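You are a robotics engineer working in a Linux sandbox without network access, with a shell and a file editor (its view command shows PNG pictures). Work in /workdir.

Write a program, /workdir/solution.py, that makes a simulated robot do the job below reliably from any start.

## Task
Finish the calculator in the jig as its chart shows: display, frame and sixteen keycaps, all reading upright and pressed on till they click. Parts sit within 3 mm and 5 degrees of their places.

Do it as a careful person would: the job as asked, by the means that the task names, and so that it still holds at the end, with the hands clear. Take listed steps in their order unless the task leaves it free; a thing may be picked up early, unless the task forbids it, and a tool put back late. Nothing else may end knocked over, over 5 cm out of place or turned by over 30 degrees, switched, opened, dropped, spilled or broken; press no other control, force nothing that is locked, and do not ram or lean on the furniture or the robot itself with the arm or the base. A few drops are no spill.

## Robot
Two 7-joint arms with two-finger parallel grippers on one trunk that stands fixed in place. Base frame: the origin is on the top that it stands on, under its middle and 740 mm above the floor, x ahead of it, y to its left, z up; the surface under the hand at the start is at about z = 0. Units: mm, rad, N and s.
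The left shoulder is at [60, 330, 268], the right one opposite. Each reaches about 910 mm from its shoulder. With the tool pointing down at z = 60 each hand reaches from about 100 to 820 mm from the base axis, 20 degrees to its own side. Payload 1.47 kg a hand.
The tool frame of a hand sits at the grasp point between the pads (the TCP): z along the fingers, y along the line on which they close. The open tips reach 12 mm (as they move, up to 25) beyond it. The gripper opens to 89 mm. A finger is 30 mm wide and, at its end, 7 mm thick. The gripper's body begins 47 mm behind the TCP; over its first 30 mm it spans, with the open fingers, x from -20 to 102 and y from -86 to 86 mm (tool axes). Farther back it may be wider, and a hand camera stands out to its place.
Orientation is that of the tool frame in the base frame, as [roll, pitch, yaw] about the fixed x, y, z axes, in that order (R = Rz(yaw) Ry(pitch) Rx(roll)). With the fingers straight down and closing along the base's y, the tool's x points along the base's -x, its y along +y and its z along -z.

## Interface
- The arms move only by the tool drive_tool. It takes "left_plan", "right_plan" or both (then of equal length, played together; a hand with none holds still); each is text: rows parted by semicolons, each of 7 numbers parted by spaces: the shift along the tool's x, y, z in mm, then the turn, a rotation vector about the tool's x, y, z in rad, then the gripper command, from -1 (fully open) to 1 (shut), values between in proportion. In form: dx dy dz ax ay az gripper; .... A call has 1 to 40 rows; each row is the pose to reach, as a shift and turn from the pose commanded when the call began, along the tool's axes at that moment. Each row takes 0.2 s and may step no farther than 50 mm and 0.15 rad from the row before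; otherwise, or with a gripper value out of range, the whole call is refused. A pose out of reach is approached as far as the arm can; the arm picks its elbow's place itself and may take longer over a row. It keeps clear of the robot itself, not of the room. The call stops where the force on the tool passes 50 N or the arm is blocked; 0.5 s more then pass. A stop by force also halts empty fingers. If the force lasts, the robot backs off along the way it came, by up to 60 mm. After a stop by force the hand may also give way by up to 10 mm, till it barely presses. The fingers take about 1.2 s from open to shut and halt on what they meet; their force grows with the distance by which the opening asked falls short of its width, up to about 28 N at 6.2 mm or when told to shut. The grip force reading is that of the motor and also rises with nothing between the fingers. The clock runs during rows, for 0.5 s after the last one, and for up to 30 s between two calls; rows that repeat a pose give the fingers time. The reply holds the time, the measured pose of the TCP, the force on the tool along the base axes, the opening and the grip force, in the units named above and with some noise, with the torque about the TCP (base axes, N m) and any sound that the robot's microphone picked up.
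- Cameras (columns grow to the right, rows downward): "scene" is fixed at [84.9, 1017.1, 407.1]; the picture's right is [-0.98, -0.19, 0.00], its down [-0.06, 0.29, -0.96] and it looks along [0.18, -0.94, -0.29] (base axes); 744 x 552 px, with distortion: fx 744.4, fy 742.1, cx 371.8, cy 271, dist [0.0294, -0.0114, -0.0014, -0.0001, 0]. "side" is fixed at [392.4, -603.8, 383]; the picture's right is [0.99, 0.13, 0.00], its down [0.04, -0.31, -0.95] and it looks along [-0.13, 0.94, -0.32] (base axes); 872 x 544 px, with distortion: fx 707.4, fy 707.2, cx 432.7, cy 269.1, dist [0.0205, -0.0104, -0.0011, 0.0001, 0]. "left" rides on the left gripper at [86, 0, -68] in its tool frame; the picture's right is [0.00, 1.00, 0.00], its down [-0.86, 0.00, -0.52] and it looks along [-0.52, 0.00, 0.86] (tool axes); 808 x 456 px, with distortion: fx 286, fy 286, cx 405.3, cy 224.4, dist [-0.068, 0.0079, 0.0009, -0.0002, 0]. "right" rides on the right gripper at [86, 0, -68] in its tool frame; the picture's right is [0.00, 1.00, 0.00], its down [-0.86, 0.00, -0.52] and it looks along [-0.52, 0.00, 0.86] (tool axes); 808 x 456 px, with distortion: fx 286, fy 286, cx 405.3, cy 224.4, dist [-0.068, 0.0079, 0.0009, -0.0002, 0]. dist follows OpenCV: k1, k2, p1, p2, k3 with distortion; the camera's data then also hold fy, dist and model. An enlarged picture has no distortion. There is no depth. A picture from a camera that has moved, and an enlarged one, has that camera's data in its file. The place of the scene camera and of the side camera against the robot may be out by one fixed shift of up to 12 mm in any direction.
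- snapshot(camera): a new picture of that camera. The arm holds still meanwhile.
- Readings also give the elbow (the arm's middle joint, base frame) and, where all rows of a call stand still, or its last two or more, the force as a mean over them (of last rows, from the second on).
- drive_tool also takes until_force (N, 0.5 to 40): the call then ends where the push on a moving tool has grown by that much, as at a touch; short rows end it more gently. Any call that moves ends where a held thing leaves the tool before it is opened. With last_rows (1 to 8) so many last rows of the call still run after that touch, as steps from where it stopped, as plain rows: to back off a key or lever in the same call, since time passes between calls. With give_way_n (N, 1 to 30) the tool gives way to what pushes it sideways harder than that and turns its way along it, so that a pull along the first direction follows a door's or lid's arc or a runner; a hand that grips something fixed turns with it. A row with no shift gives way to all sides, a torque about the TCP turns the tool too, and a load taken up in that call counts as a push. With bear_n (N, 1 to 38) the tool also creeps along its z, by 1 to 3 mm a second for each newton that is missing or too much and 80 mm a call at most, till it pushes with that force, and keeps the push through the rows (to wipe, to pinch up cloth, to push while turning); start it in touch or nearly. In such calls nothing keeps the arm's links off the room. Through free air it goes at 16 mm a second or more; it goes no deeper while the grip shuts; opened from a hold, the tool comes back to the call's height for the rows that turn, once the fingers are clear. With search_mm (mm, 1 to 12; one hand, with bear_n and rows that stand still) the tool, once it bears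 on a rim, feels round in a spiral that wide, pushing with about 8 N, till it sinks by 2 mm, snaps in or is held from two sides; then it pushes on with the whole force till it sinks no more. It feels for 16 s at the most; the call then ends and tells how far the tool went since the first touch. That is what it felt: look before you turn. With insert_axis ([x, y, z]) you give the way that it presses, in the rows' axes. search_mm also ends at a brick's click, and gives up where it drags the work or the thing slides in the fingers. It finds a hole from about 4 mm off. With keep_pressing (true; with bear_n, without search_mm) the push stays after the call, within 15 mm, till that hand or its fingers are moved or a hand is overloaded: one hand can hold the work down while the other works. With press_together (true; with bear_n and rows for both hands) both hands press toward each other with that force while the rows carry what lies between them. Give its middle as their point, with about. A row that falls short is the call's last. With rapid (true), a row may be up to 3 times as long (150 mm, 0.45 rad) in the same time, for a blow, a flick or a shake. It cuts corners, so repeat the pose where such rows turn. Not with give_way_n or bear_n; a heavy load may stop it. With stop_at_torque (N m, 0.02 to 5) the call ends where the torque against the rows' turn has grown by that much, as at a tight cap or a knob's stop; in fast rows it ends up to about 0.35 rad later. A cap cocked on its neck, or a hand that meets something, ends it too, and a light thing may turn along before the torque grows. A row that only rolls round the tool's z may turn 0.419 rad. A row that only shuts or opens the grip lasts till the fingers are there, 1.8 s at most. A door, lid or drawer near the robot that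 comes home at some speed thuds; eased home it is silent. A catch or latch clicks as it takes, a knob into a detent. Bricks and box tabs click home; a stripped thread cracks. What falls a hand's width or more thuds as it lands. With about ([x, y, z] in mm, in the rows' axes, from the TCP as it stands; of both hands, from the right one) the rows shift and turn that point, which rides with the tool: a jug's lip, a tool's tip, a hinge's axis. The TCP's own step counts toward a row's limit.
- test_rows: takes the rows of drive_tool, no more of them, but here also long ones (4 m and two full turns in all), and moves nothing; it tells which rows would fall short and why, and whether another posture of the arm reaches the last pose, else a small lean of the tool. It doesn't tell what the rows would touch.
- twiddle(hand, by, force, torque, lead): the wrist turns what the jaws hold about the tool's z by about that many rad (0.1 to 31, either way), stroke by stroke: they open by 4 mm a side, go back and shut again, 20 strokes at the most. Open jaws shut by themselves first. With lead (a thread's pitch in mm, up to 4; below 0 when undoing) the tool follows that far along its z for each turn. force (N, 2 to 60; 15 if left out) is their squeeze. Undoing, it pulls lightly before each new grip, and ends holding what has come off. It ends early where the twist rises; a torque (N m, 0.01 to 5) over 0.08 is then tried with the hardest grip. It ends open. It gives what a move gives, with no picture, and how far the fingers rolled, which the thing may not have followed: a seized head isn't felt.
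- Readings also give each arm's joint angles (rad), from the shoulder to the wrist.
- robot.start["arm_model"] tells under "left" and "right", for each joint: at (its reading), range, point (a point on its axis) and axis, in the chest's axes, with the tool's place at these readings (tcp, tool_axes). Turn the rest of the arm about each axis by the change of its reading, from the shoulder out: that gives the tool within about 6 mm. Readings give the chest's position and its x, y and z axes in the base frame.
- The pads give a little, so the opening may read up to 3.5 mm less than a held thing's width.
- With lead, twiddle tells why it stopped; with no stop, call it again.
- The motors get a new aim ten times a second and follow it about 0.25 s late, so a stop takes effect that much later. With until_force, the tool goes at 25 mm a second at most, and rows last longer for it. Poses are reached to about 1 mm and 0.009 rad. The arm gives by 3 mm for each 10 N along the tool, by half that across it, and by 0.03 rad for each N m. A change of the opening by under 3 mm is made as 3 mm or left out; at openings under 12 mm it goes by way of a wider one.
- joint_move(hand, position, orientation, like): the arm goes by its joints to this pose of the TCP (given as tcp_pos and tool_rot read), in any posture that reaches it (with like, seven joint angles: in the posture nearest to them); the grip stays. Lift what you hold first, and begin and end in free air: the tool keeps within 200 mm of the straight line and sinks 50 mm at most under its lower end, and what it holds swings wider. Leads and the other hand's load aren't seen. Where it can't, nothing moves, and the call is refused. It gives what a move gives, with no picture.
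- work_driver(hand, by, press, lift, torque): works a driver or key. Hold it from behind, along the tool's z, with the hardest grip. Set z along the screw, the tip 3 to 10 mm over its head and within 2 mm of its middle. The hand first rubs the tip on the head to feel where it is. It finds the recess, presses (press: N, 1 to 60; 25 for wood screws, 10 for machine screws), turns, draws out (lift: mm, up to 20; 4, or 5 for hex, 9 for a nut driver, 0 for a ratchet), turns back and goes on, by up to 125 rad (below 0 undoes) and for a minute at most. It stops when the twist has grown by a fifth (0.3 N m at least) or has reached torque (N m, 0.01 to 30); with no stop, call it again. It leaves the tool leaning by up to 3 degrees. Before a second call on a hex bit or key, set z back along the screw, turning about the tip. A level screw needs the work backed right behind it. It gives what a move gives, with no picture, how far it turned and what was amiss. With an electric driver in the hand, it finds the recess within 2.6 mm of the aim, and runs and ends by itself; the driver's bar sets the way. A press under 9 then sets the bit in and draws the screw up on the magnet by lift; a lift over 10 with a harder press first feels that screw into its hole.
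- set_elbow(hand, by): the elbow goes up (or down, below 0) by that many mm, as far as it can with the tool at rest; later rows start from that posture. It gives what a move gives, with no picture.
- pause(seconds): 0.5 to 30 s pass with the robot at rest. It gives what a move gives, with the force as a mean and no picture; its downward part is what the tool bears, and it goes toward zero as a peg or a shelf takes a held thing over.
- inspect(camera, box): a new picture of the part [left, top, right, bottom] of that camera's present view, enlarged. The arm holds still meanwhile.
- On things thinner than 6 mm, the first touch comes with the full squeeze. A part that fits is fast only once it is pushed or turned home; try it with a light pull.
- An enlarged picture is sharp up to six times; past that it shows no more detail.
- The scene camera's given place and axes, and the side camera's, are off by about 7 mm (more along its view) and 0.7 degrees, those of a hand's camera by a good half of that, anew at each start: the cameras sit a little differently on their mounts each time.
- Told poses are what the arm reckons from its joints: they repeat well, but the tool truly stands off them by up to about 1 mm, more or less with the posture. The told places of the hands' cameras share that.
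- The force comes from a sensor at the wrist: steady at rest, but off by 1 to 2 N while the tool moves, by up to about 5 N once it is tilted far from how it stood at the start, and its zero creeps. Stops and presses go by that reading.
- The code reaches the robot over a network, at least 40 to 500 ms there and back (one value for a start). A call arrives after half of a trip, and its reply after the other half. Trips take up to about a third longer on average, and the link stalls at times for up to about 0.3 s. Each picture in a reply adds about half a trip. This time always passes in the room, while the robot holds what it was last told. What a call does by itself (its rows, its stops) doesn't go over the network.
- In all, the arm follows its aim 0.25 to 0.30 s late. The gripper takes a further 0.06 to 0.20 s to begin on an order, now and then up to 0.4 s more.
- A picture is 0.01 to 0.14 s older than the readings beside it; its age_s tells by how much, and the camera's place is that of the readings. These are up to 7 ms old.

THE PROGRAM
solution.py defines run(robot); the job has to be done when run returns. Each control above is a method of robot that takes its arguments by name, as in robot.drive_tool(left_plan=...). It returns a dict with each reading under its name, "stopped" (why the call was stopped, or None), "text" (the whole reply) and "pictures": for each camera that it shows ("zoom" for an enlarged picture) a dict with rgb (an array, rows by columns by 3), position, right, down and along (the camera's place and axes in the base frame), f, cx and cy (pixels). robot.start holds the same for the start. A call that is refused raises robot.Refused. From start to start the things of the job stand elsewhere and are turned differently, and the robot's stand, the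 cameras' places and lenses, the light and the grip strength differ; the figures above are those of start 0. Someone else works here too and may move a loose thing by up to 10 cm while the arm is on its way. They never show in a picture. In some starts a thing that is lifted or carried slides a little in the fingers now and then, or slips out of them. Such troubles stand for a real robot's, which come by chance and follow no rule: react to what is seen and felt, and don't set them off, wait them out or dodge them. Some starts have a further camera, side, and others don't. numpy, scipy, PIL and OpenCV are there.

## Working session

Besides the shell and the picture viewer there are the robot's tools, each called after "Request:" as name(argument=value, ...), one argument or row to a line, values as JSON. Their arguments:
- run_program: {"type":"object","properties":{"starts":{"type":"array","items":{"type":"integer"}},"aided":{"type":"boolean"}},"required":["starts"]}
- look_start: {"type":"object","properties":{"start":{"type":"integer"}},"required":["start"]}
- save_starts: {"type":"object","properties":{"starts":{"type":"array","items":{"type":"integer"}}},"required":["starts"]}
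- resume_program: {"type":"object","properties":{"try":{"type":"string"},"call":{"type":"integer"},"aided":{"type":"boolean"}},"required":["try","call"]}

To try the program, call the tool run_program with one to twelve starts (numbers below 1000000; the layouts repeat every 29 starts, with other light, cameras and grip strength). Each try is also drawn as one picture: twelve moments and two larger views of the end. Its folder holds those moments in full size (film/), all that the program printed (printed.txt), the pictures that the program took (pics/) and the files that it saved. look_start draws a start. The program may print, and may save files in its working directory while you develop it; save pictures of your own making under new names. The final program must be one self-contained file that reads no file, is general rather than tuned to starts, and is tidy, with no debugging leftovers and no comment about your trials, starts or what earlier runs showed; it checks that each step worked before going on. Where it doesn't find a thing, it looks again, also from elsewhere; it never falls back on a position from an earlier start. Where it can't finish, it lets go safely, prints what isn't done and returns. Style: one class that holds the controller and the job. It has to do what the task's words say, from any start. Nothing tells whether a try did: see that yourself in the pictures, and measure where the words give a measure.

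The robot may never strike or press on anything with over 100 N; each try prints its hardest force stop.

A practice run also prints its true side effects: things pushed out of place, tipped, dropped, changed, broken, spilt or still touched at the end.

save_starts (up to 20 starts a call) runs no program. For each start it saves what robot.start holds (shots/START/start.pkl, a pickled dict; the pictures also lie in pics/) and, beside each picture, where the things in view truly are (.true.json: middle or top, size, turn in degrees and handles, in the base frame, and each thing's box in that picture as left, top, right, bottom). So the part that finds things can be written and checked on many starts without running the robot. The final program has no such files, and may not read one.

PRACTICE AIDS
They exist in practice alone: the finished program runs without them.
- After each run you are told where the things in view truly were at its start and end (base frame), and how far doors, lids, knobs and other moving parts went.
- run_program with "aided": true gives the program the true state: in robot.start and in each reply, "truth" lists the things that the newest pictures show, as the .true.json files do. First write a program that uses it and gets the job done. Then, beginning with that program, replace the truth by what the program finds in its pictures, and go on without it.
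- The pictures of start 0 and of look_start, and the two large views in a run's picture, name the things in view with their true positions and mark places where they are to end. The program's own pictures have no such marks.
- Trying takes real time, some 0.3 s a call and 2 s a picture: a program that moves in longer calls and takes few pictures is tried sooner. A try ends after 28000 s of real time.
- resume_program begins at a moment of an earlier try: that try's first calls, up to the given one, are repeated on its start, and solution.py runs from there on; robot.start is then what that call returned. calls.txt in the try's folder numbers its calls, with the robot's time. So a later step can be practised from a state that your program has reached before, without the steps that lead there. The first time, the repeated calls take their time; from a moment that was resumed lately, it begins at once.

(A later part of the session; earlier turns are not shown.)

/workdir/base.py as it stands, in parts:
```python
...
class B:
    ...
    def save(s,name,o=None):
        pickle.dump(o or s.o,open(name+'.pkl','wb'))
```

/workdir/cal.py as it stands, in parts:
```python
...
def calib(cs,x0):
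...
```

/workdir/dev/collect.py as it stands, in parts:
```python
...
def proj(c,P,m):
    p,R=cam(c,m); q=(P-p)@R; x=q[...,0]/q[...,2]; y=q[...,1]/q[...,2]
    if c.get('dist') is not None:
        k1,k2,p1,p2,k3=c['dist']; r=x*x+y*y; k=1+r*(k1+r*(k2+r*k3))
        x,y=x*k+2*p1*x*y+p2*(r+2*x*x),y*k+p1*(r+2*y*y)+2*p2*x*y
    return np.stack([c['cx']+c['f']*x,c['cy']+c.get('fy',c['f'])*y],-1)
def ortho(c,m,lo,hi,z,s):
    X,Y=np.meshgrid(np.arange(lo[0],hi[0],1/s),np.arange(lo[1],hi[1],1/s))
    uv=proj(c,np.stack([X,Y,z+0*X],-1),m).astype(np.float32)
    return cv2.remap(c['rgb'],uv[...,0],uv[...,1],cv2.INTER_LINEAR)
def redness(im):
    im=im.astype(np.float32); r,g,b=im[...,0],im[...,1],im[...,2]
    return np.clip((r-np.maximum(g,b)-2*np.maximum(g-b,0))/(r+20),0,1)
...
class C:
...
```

View /tmp/s1.png

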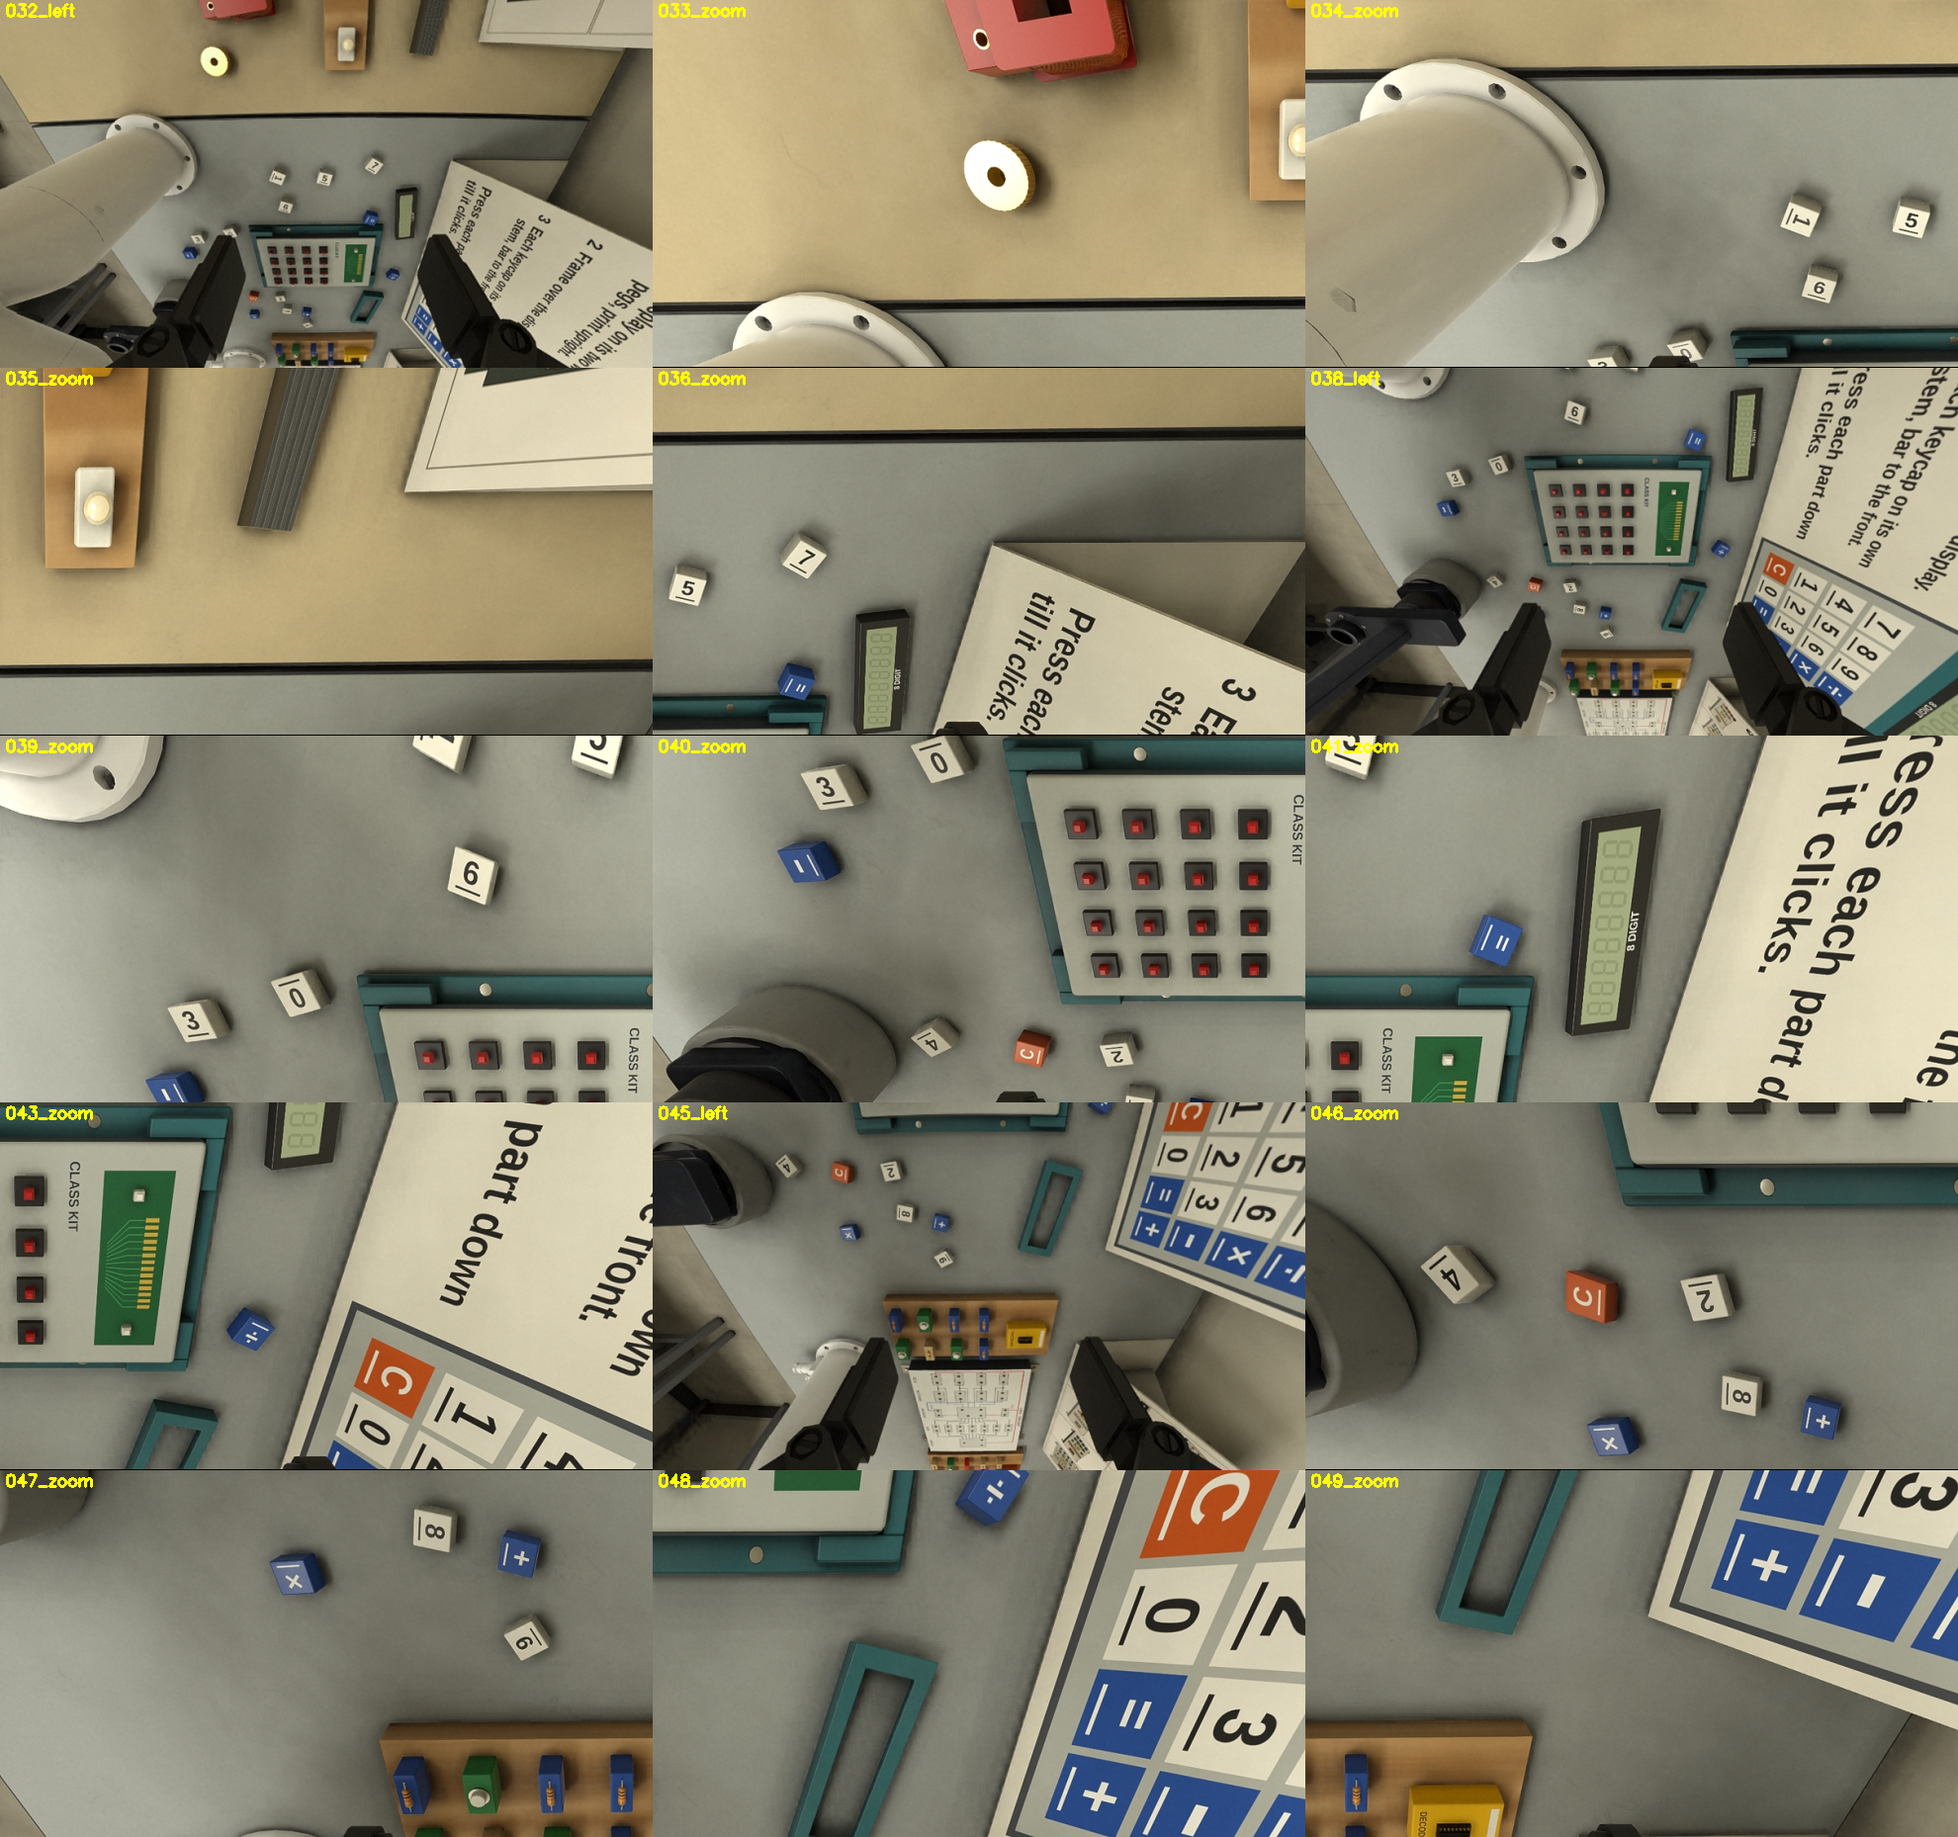

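```bash
cd /workdir && cat > dev/data.py <<'E'
import numpy as np, cv2, json, glob, re
def load(f):
    c=json.load(open(f[:-4]+'.json')); c['rgb']=cv2.imread(f)[:,:,::-1].copy(); c['file']=f
    for k in ('position','right','down','along','dist'):
        if k in c: c[k]=np.array(c[k],float)
    return c
def survey(d):
    fs=sorted(glob.glob(d+'/pics/*.png')); return np.load(d+'/calib.npy'),[load(f) for f in fs[-15:]]
def truth(s):
    T={}
    for k in (s%29,s%29+29):
        for f in glob.glob(f'/workdir/shots/{k}/pics/*.true.json'):
            for t in json.load(open(f))['things']: T.setdefault(t['name'],t)
    return T
E
cat > /tmp/m.py <<'E'
import sys; sys.path.insert(0,'dev')
from data import *; import collect as C
out=[]
for s in range(10):
    x,ps=survey(f'runs/012_start{s}'); lo=[0,x[1]-400]; hi=[660,x[1]+400]
    acc=None
    for k,p in enumerate(ps[::5]):
        im=C.ortho(p,x[3:],lo,hi,0,0.6); Y=np.arange(lo[1],hi[1],1/0.6)
        if acc is None: acc=im
        else:
            m=Y<p['position'][1]+20; acc[m]=im[m]
    acc=np.ascontiguousarray(acc[::-1])
    for dx in (200,220,240): cv2.line(acc,(int((x[0]+dx)*.6),0),(int((x[0]+dx)*.6),480),(255,0,0),1)
    out.append(acc[:480,:396])
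cv2.imwrite('/tmp/s1.png',np.vstack([np.hstack(out[:5]),np.hstack(out[5:])])[:,:,::-1])
E
python3 /tmp/m.py
```

```text
(no output)
```

View /tmp/s1.png

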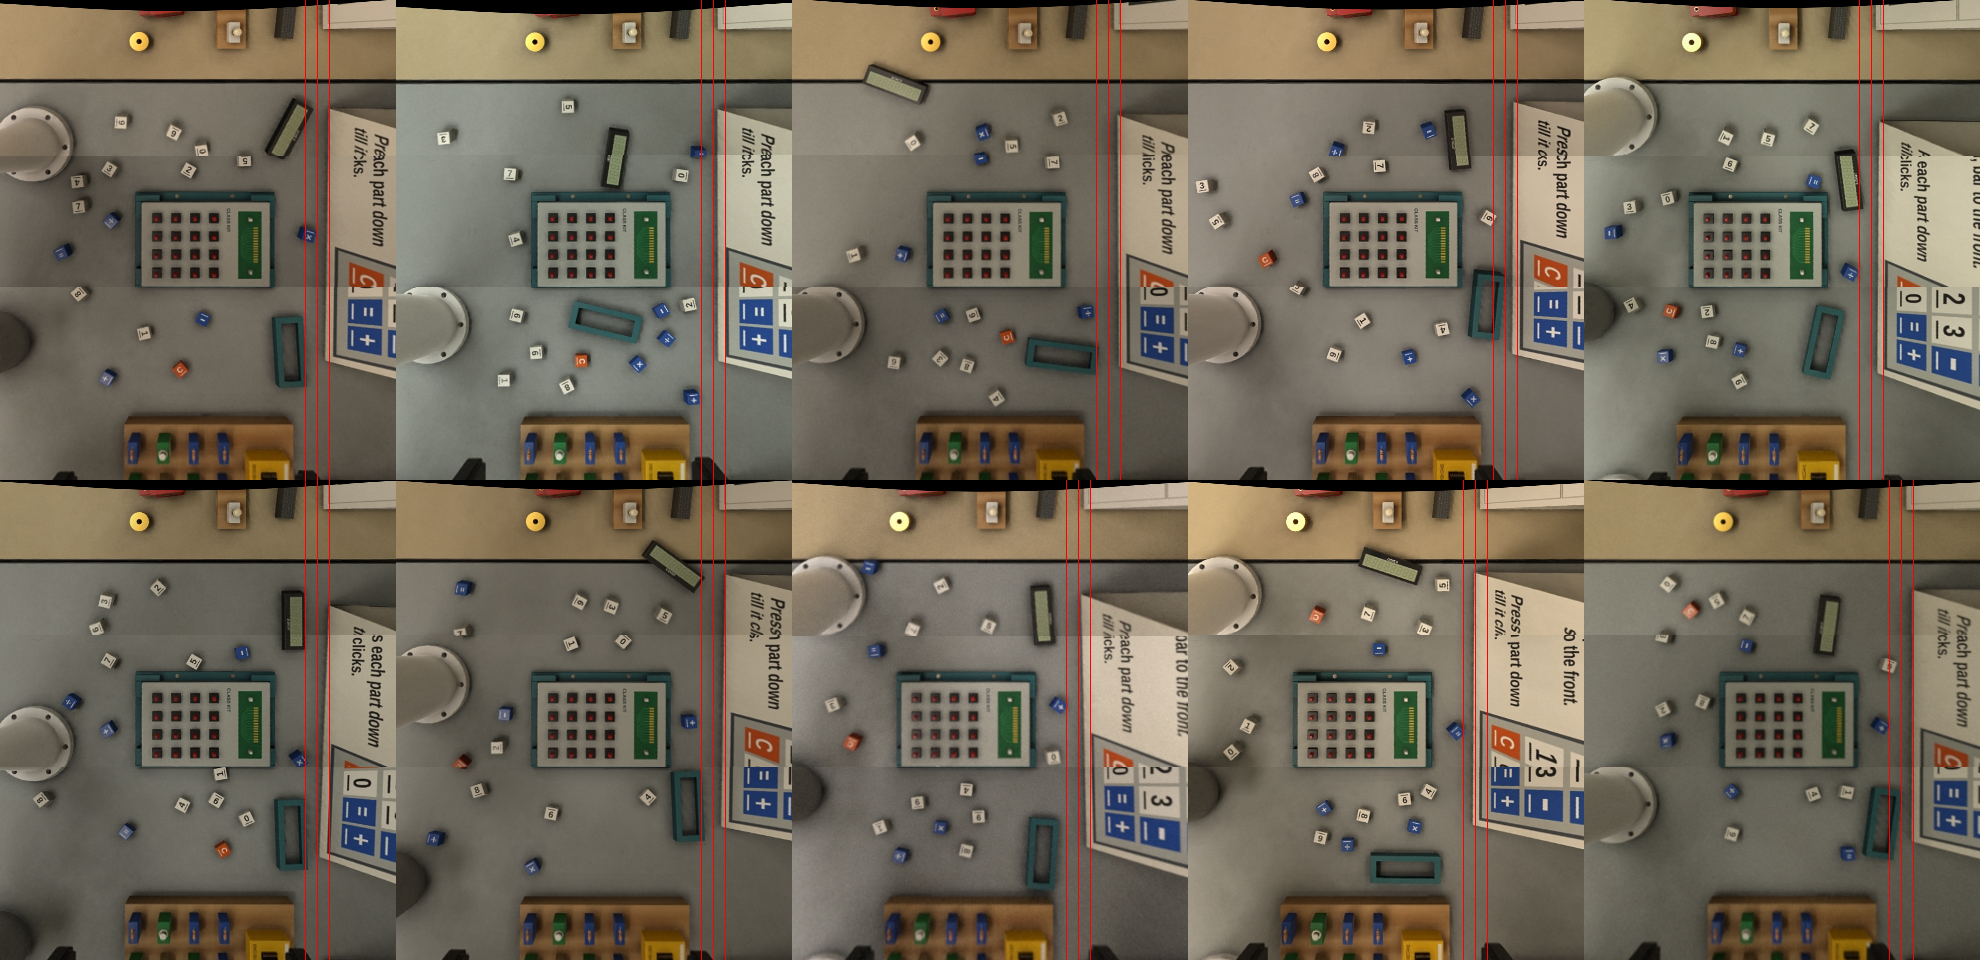

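```bash
cd /workdir && cat > /tmp/t.py <<'E'
import sys; sys.path.insert(0,'dev')
from data import *; import collect as C
from scipy import ndimage as ni
from scipy.optimize import least_squares
print([truth(s)['display frame']['yaw'] for s in range(29)]); print([truth(s)['display module']['yaw'] for s in range(29)])
names='seven eight nine divide four five six times one two three minus clear zero equals plus'.split()
g=np.arange(-12,12.01,0.25); X,Y=np.meshgrid(-g,-g,indexing='ij')
def patch(p,m,x,z=13):
    c,s=np.cos(x[2]),np.sin(x[2]); P=np.stack([x[0]+c*X-s*Y,x[1]+s*X+c*Y,z+0*X],-1); uv=C.proj(p,P,m)
    if uv.min()<1 or uv[...,0].max()>p['rgb'].shape[1]-2 or uv[...,1].max()>p['rgb'].shape[0]-2: return None
    return ni.map_coordinates(p['g'],[uv[...,1],uv[...,0]],order=1)
extra={4:{'plus':(257,-63),'equals':(381,220)},0:{'equals':(108,148),'plus':(183,-58)},5:{'plus':(184,355)},6:{'plus':(487,267)},8:{'plus':(444,103)},9:{'equals':(439,252),'plus':(490,465)},3:{},7:{'equals':(143,238),'plus':(443,146)}}
obs={n:[] for n in names}
inner=(abs(X)<=8.5)&(abs(Y)<=8.5)
def nz(v): v=v-v.mean(); return v/np.linalg.norm(v)
bar=ni.gaussian_filter(((abs(X+6.6)<.6)&(abs(Y)<7)).astype(float),2); bm=(X<-4.6)&inner
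for s in range(10):
    x,ps=survey(f'runs/012_start{s}'); T=truth(s)
    for p in ps:
        if 'dist' in p and p.get('dist') is not None and p['rgb'].shape[0]==456 and p['f']<400: continue
        p['g']=p['rgb'][...,:2].astype(float).mean(2)
        for n in names:
            t=T.get(n+' keycap')
            if t is None: continue
            x0=np.array([*t['centre'][:2],np.radians(t['yaw']+90)])
            a=patch(p,x[3:],x0)
            if a is None: continue
            sg=1 if n in('divide','times','minus','plus','equals','clear') else -1
            def res(v):
                a=patch(p,x[3:],v); return (nz(sg*a[bm])-nz(bar[bm])) if a is not None else np.ones(bm.sum())
            r=least_squares(res,x0,x_scale=[1,1,.1],diff_step=None,max_nfev=30)
            if 1-r.cost>0.85: obs[n].append((p,x[3:],r.x,sg,s,r.x-x0))
print({n:len(o) for n,o in obs.items()})
D=np.array([o[5] for n in names for o in obs[n]]); print(D.mean(0),D.std(0))
ims=[]
for n in names:
    if not obs[n]: ims.append(X*0); continue
    for it in range(3):
        M=np.mean([(lambda a:(a-a[inner].mean())/a[inner].std())(o[3]*patch(o[0],o[1],o[2])) for o in obs[n]],0)
        for o in obs[n]:
            def res(v):
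                a=patch(o[0],o[1],v); return (nz(o[3]*a[inner])-nz(M[inner])) if a is not None else np.ones(inner.sum())
            o[2][:]=least_squares(res,o[2],x_scale=[1,1,.1],max_nfev=10).x
    ims.append(M)
np.save('dev/means.npy',ims)
im=np.vstack([np.hstack(ims[4*i:4*i+4]) for i in range(4)]); cv2.imwrite('/tmp/s1.png',cv2.resize(np.clip(100+im*50,0,255),None,fx=2.5,fy=2.5))
E
time python3 /tmp/t.py
```

```text
[-87.0, 166.0, -7.0, -95.0, -102.0, -88.0, -87.0, -93.0, -1.0, -98.0, -100.0, -101.0, -14.0, -110.0, -115.0, -150.0, -106.0, -107.0, 47.0, 174.0, -88.0, 159.0, -173.0, -176.0, 109.0, -92.0, 87.0, -93.0, -99.0]
[62.0, -99.0, 159.0, -85.0, 97.0, -90.0, -36.0, 94.0, 162.0, -97.0, -105.0, 172.0, 84.0, 18.0, -112.0, -79.0, 10.0, -128.0, -86.0, -52.0, 112.0, -95.0, -174.0, 89.0, -128.0, -86.0, -52.0, 12.0, -92.0]
{'seven': 14, 'eight': 12, 'nine': 12, 'divide': 16, 'four': 14, 'five': 13, 'six': 13, 'times': 15, 'one': 12, 'two': 11, 'three': 15, 'minus': 20, 'clear': 12, 'zero': 10, 'equals': 2, 'plus': 0}
[ 0.16338672 -0.73327765 -0.00191068] [0.6052596  0.5279778  0.00609529][ WARN:0@67.362] global loadsave.cpp:1063 imwrite_ Unsupported depth image for selected encoder is fallbacked to CV_8U.

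real	1m7.733s
user	1m7.500s
sys	0m0.394s
```

View /tmp/s1.png

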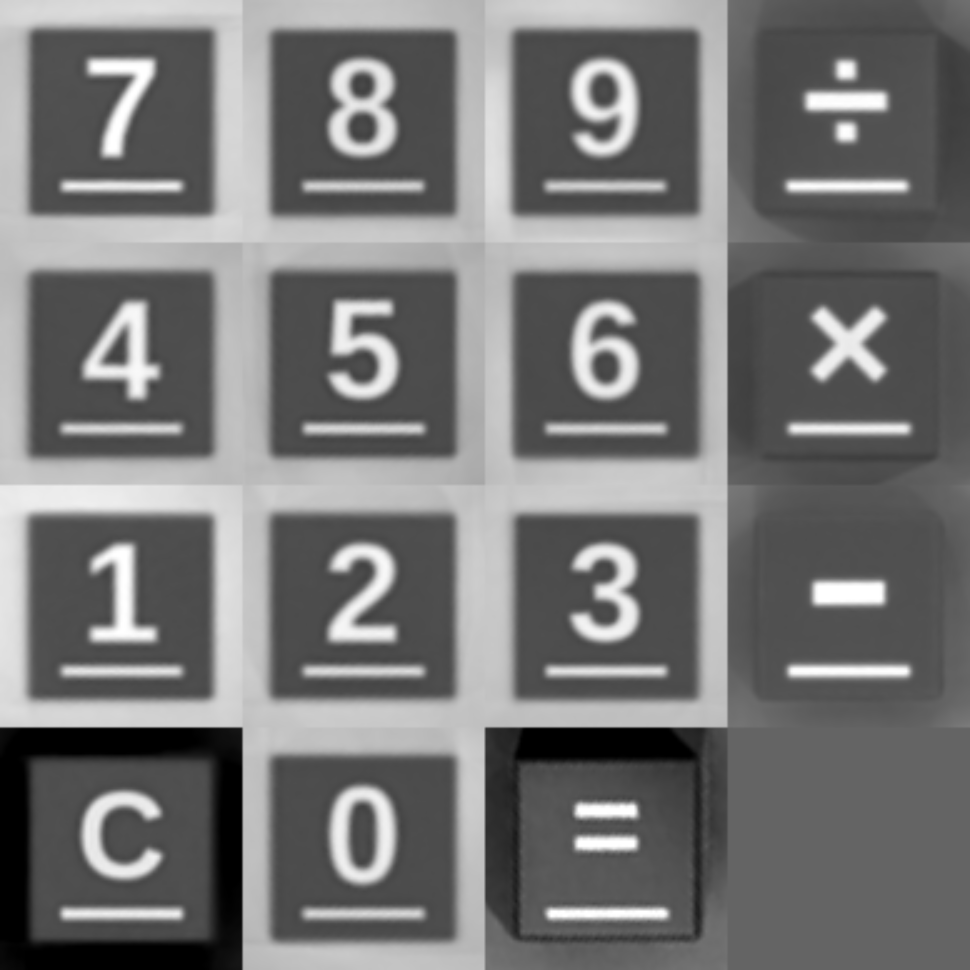

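```bash
cd /workdir && cat > /tmp/b.py <<'E'
import sys,pickle; sys.path.insert(0,'dev')
from data import *; import collect as C
for s in range(29):
    best=(0,)
    for n in ('right','left','side','scene'):
        try: p=load(f'shots/{s}/pics/000_{n}.png')
        except Exception: continue
        im=C.ortho(p,np.zeros(6),[100,0],[520,640],28,1); red=cv2.GaussianBlur(C.redness(im),(0,0),1.5)
        T=np.zeros((151,151),np.float32)
        for q in C.STEMS: T[int(round(75+q[1])),int(round(75+q[0]))]=1
        r=cv2.matchTemplate(red+1e-3*np.random.rand(*red.shape).astype(np.float32),cv2.GaussianBlur(T,(0,0),3),cv2.TM_CCOEFF_NORMED); _,v,_,l=cv2.minMaxLoc(r)
        if v>best[0]: best=(round(v,2),175+l[0],75+l[1],n)
    print(s,best,end='; ')
E
python3 /tmp/b.py
cat > /tmp/g.py <<'E'
import numpy as np, cv2
from scipy.optimize import least_squares
M=np.load('dev/means.npy'); g=np.arange(-12,12.01,0.25); V,U=np.meshgrid(-g,g,indexing='ij')
# outline centre
for i in (0,1,2,4,5,6,8,9,10,13):
    m=M[i]; a=np.gradient(m[:,20:77].mean(1)); b=np.gradient(m[20:77].mean(0))
    def pk(d,sl,sg): w=np.clip(sg*d[sl],0,None)**2; return (g[sl]*w).sum()/w.sum()
    print(i,[round(v,2) for v in (-pk(a,slice(4,17),-1),-pk(a,slice(81,93),1),pk(b,slice(4,17),-1),pk(b,slice(80,93),1))])
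E
python3 /tmp/g.py
```

```text
0 (0.97, 303, 167, 'right'); 1 (0.94, 311, 463, 'scene'); 2 (0.95, 305, 458, 'scene'); 3 (0.98, 314, 480, 'scene'); 4 (0.97, 261, 113, 'scene'); 5 (0.97, 310, 360, 'scene'); 6 (0.97, 313, 264, 'right'); 7 (0.97, 242, 126, 'scene'); 8 (0.98, 258, 136, 'side'); 9 (0.94, 319, 475, 'scene'); 10 (0.93, 306, 179, 'scene'); 11 (0.97, 313, 170, 'right'); 12 (0.98, 247, 120, 'scene'); 13 (0.98, 323, 125, 'scene'); 14 (0.98, 249, 123, 'side'); 15 (0.97, 309, 269, 'right'); 16 (0.97, 249, 223, 'scene'); 17 (0.96, 299, 170, 'scene'); 18 (0.98, 307, 266, 'left'); 19 (0.95, 310, 173, 'left'); 20 (0.97, 243, 127, 'scene'); 21 (0.96, 296, 259, 'scene'); 22 (0.98, 307, 110, 'right'); 23 (0.95, 319, 174, 'scene'); 24 (0.97, 312, 380, 'scene'); 25 (0.97, 299, 368, 'scene'); 26 (0.98, 307, 171, 'left'); 27 (0.98, 256, 117, 'side'); 28 (0.96, 309, 465, 'scene'); 0 [np.float64(9.32), np.float64(-9.44), np.float64(-9.22), np.float64(9.35)]
1 [np.float64(9.14), np.float64(-9.5), np.float64(-9.34), np.float64(9.28)]
2 [np.float64(9.23), np.float64(-9.47), np.float64(-9.46), np.float64(9.36)]
4 [np.float64(9.3), np.float64(-9.44), np.float64(-9.32), np.float64(9.34)]
5 [np.float64(9.31), np.float64(-9.41), np.float64(-9.39), np.float64(9.29)]
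6 [np.float64(9.21), np.float64(-9.52), np.float64(-9.38), np.float64(9.44)]
8 [np.float64(9.27), np.float64(-9.39), np.float64(-9.38), np.float64(9.28)]
9 [np.float64(9.31), np.float64(-9.33), np.float64(-9.4), np.float64(9.24)]
10 [np.float64(9.23), np.float64(-9.42), np.float64(-9.26), np.float64(9.31)]
13 [np.float64(9.37), np.float64(-9.35), np.float64(-9.38), np.float64(9.3)]
```

```bash
cd /workdir && cat > dev/fitglyph.py <<'E'
import numpy as np, cv2, sys
from scipy.optimize import least_squares
M=np.load('dev/means.npy'); g=np.arange(-12,12.01,0.25); V,U=np.meshgrid(-g,g,indexing='ij'); V=V+0.07
init={
'7':(1.7,'-3,5.5 2.8,5.5 0.5,1.8 -0.8,-1.2 -1.1,-3'),
'8':(1.7,'0,1.6 -2,2.6 -2.3,4.5 0,5.6 2.3,4.5 2,2.6 0,1.6 -2.4,0.4 -2.5,-1.8 0,-3 2.5,-1.8 2.4,0.4 0,1.6'),
'9':(1.7,'2.5,1.8 0,0.3 -2.3,1.5 -2.4,4.2 0,5.6 2.2,4.4 2.6,1 1.9,-2 0,-3 -2.2,-1.9'),
'/':(1.9,'-3.3,1.9 3.3,1.9|0,5.3 0,4.9|0,-1 0,-1.3'),
'4':(1.6,'1.8,-3 1.8,5.6 1,5.6 -3.2,-0.8 3.2,-0.8'),
'5':(1.7,'2.6,5.5 -2,5.5 -2.3,1.6 0.3,2.3 2.4,1.2 2.6,-1.5 0,-3 -2.5,-1.7'),
'6':(1.7,'-2.5,0.8 0,2.3 2.3,1.1 2.4,-1.6 0,-3 -2.2,-1.8 -2.6,1.6 -1.9,4.6 0,5.6 2.2,4.5'),
'x':(1.8,'-2.8,4.7 2.8,-1|2.8,4.7 -2.8,-1'),
'1':(1.7,'-2.5,4 0.3,5.6 0.3,-2.8|-2.6,-2.8 3,-2.8'),
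'2':(1.7,'-2.4,4.2 -0.8,5.6 1.6,5.3 2.4,3.2 -2.4,-1.6 -2.5,-2.8 2.8,-2.8'),
'3':(1.7,'-2.4,4.4 0,5.6 2.3,4.5 2,2.5 -0.5,1.5 2.3,0.5 2.6,-1.7 0,-3 -2.6,-1.6'),
'-':(2.3,'-2.6,1.3 2.6,1.3'),
'C':(1.7,'3.3,3.6 1.2,5 -1.5,4.7 -3.2,2.5 -3.2,-0.2 -1.5,-2.2 1.2,-2.4 3.4,-1'),
'0':(1.7,'0,5.6 -2,4.5 -2.5,1.3 -2,-1.9 0,-3 2,-1.9 2.5,1.3 2,4.5 0,5.6'),
'=':(1.5,'-2.5,3.8 2.5,3.8|-2.5,0.5 2.5,0.5'),
'+':(1.7,'-2.8,2 2.8,2|0,4.8 0,-0.8'),
}
k=(abs(U)<=8.4)&(abs(V)<=8.4); P=np.c_[U[k],V[k]]
def dist(st):
    d=np.full(len(P),99.)
    for s in st:
        for a,b in zip(s,s[1:]):
            t=np.clip((P-a)@(b-a)/((b-a)@(b-a)+1e-9),0,1); d=np.minimum(d,np.linalg.norm(P-a-t[:,None]*(b-a),axis=1))
    return d
def nz(v): v=v-v.mean(); return v/np.linalg.norm(v)
def ink(st,w): return 1/(1+np.exp((dist(st)-w/2)/0.22))
out=[]
for m,(n,(w,s)) in zip(M,init.items()):
    st=[np.array([p.split(',') for p in q.split()],float) for q in s.split('|')]; L=np.cumsum([len(q) for q in st])[:-1]
    x0=np.r_[w,1.0,-6.5,5.6,np.vstack(st).ravel()]
    def model(x): return ink(np.split(x[4:].reshape(-1,2),L),x[0])+ink([np.array([[-x[3],x[2]],[x[3],x[2]]])],x[1])
    x=x0; sc=0
    if m.std()>0:
        r=least_squares(lambda x:np.r_[nz(model(x))-nz(m[k]),0.01*(x-x0)],x0); x=r.x; sc=nz(model(x))@nz(m[k])
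    f=lambda v:('%.1f'%v).replace('-0.0','0').replace('.0','')
    print('    "%s": (%.1f, "%s"),'%(n,x[0],' | '.join(' '.join(f(a)+','+f(b) for a,b in q) for q in np.split(x[4:].reshape(-1,2),L))),'#',x[1:4].round(2),round(sc,3))
    im=np.zeros_like(U); im[k]=model(x); out.append(im)
cv2.imwrite('/tmp/s1.png',cv2.resize(np.vstack([np.hstack(out[4*i:4*i+4]) for i in range(4)])*255,None,fx=1.5,fy=1.5).astype(np.uint8))
E
python3 dev/fitglyph.py
```

```text
    "7": (1.5, "-2.5,5.5 2.6,5.4 0.2,0.9 -0.7,-1.1 -0.9,-2.7"), # [ 0.8  -6.42  5.52] 0.991
    "8": (1.4, "-1.2,1.5 -2.6,3.7 -1.7,5.4 0.7,5.7 2.3,4.3 1.2,1.7 -1.2,1.7 -2.7,-0.2 -2.2,-2.2 -0.2,-2.9 1.9,-2.2 2.5,-0.2 0.9,1.8"), # [ 0.8  -6.42  5.53] 0.986
    "9": (1.5, "2.4,1.5 -1,0.7 -2.5,1.8 -2.5,4.6 -0.4,5.7 1.7,4.9 2.4,1 1.5,-2 -0.6,-2.8 -2.3,-1.9"), # [ 0.76 -6.42  5.52] 0.987
    "/": (1.8, "-3.4,2.1 3,2.1 | -0.3,5.3 -0.3,5.1 | -0.3,-0.9 -0.2,-1.1"), # [ 1.03 -6.42  5.52] 0.994
    "4": (1.4, "1.6,-2.8 1.6,5.6 0.5,5.3 -3.2,-0.6 3,-0.8"), # [ 0.78 -6.42  5.52] 0.985
    "5": (1.5, "2.1,5.7 -2.1,5.6 -2.4,1.8 0.8,2.4 2.5,1 2.1,-1.9 -0.4,-2.9 -2.5,-1.6"), # [ 0.79 -6.42  5.55] 0.985
    "6": (1.5, "-2.6,1.3 0.6,2.1 2.3,1 2.1,-1.8 0.1,-2.8 -1.9,-1.9 -2.7,1.5 -1.9,4.8 0.2,5.7 1.9,4.8"), # [ 0.79 -6.44  5.53] 0.988
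    "x": (1.7, "-2.7,4.7 2.7,-0.6 | 2.7,4.7 -2.7,-0.6"), # [ 1.02 -6.43  5.53] 0.997
    "1": (1.6, "-2.2,4.5 0.4,5.6 0.3,-2.7 | -2.2,-2.7 2.7,-2.7"), # [ 0.81 -6.42  5.52] 0.988
    "2": (1.5, "-2.5,4.3 -0.8,5.7 1.8,5.1 2.2,2.8 -2,-1.3 -2.7,-2.6 2.4,-2.7"), # [ 0.79 -6.42  5.54] 0.991
    "3": (1.5, "-2.5,4.4 -0.6,5.7 1.9,5 2,2.8 -0.2,1.5 2.3,0.2 2.1,-2.1 -0.7,-2.8 -2.7,-1.4"), # [ 0.85 -6.43  5.52] 0.984
    "-": (2.3, "-2.5,1.4 2.6,1.4"), # [ 1.05 -6.42  5.53] 0.996
    "C": (1.5, "3.1,3.9 1.3,5.1 -1.5,4.8 -3,3 -2.9,-0.4 -1.3,-2 1.4,-2.2 3.1,-0.9"), # [ 0.94 -6.43  5.54] 0.986
    "0": (1.6, "-0.5,5.6 -2,4.7 -2.6,1.1 -1.9,-2 0,-2.8 1.7,-1.9 2.3,1.1 1.9,4.5 0.7,5.5"), # [ 0.8  -6.42  5.55] 0.991
    "=": (1.1, "-2.5,3.9 2.5,3.9 | -2.5,0.6 2.5,0.6"), # [ 0.84 -6.42  5.56] 0.984
    "+": (1.7, "-2.8,2 2.8,2 | 0,4.8 0,-0.8"), # [ 1.  -6.5  5.6] 0
```

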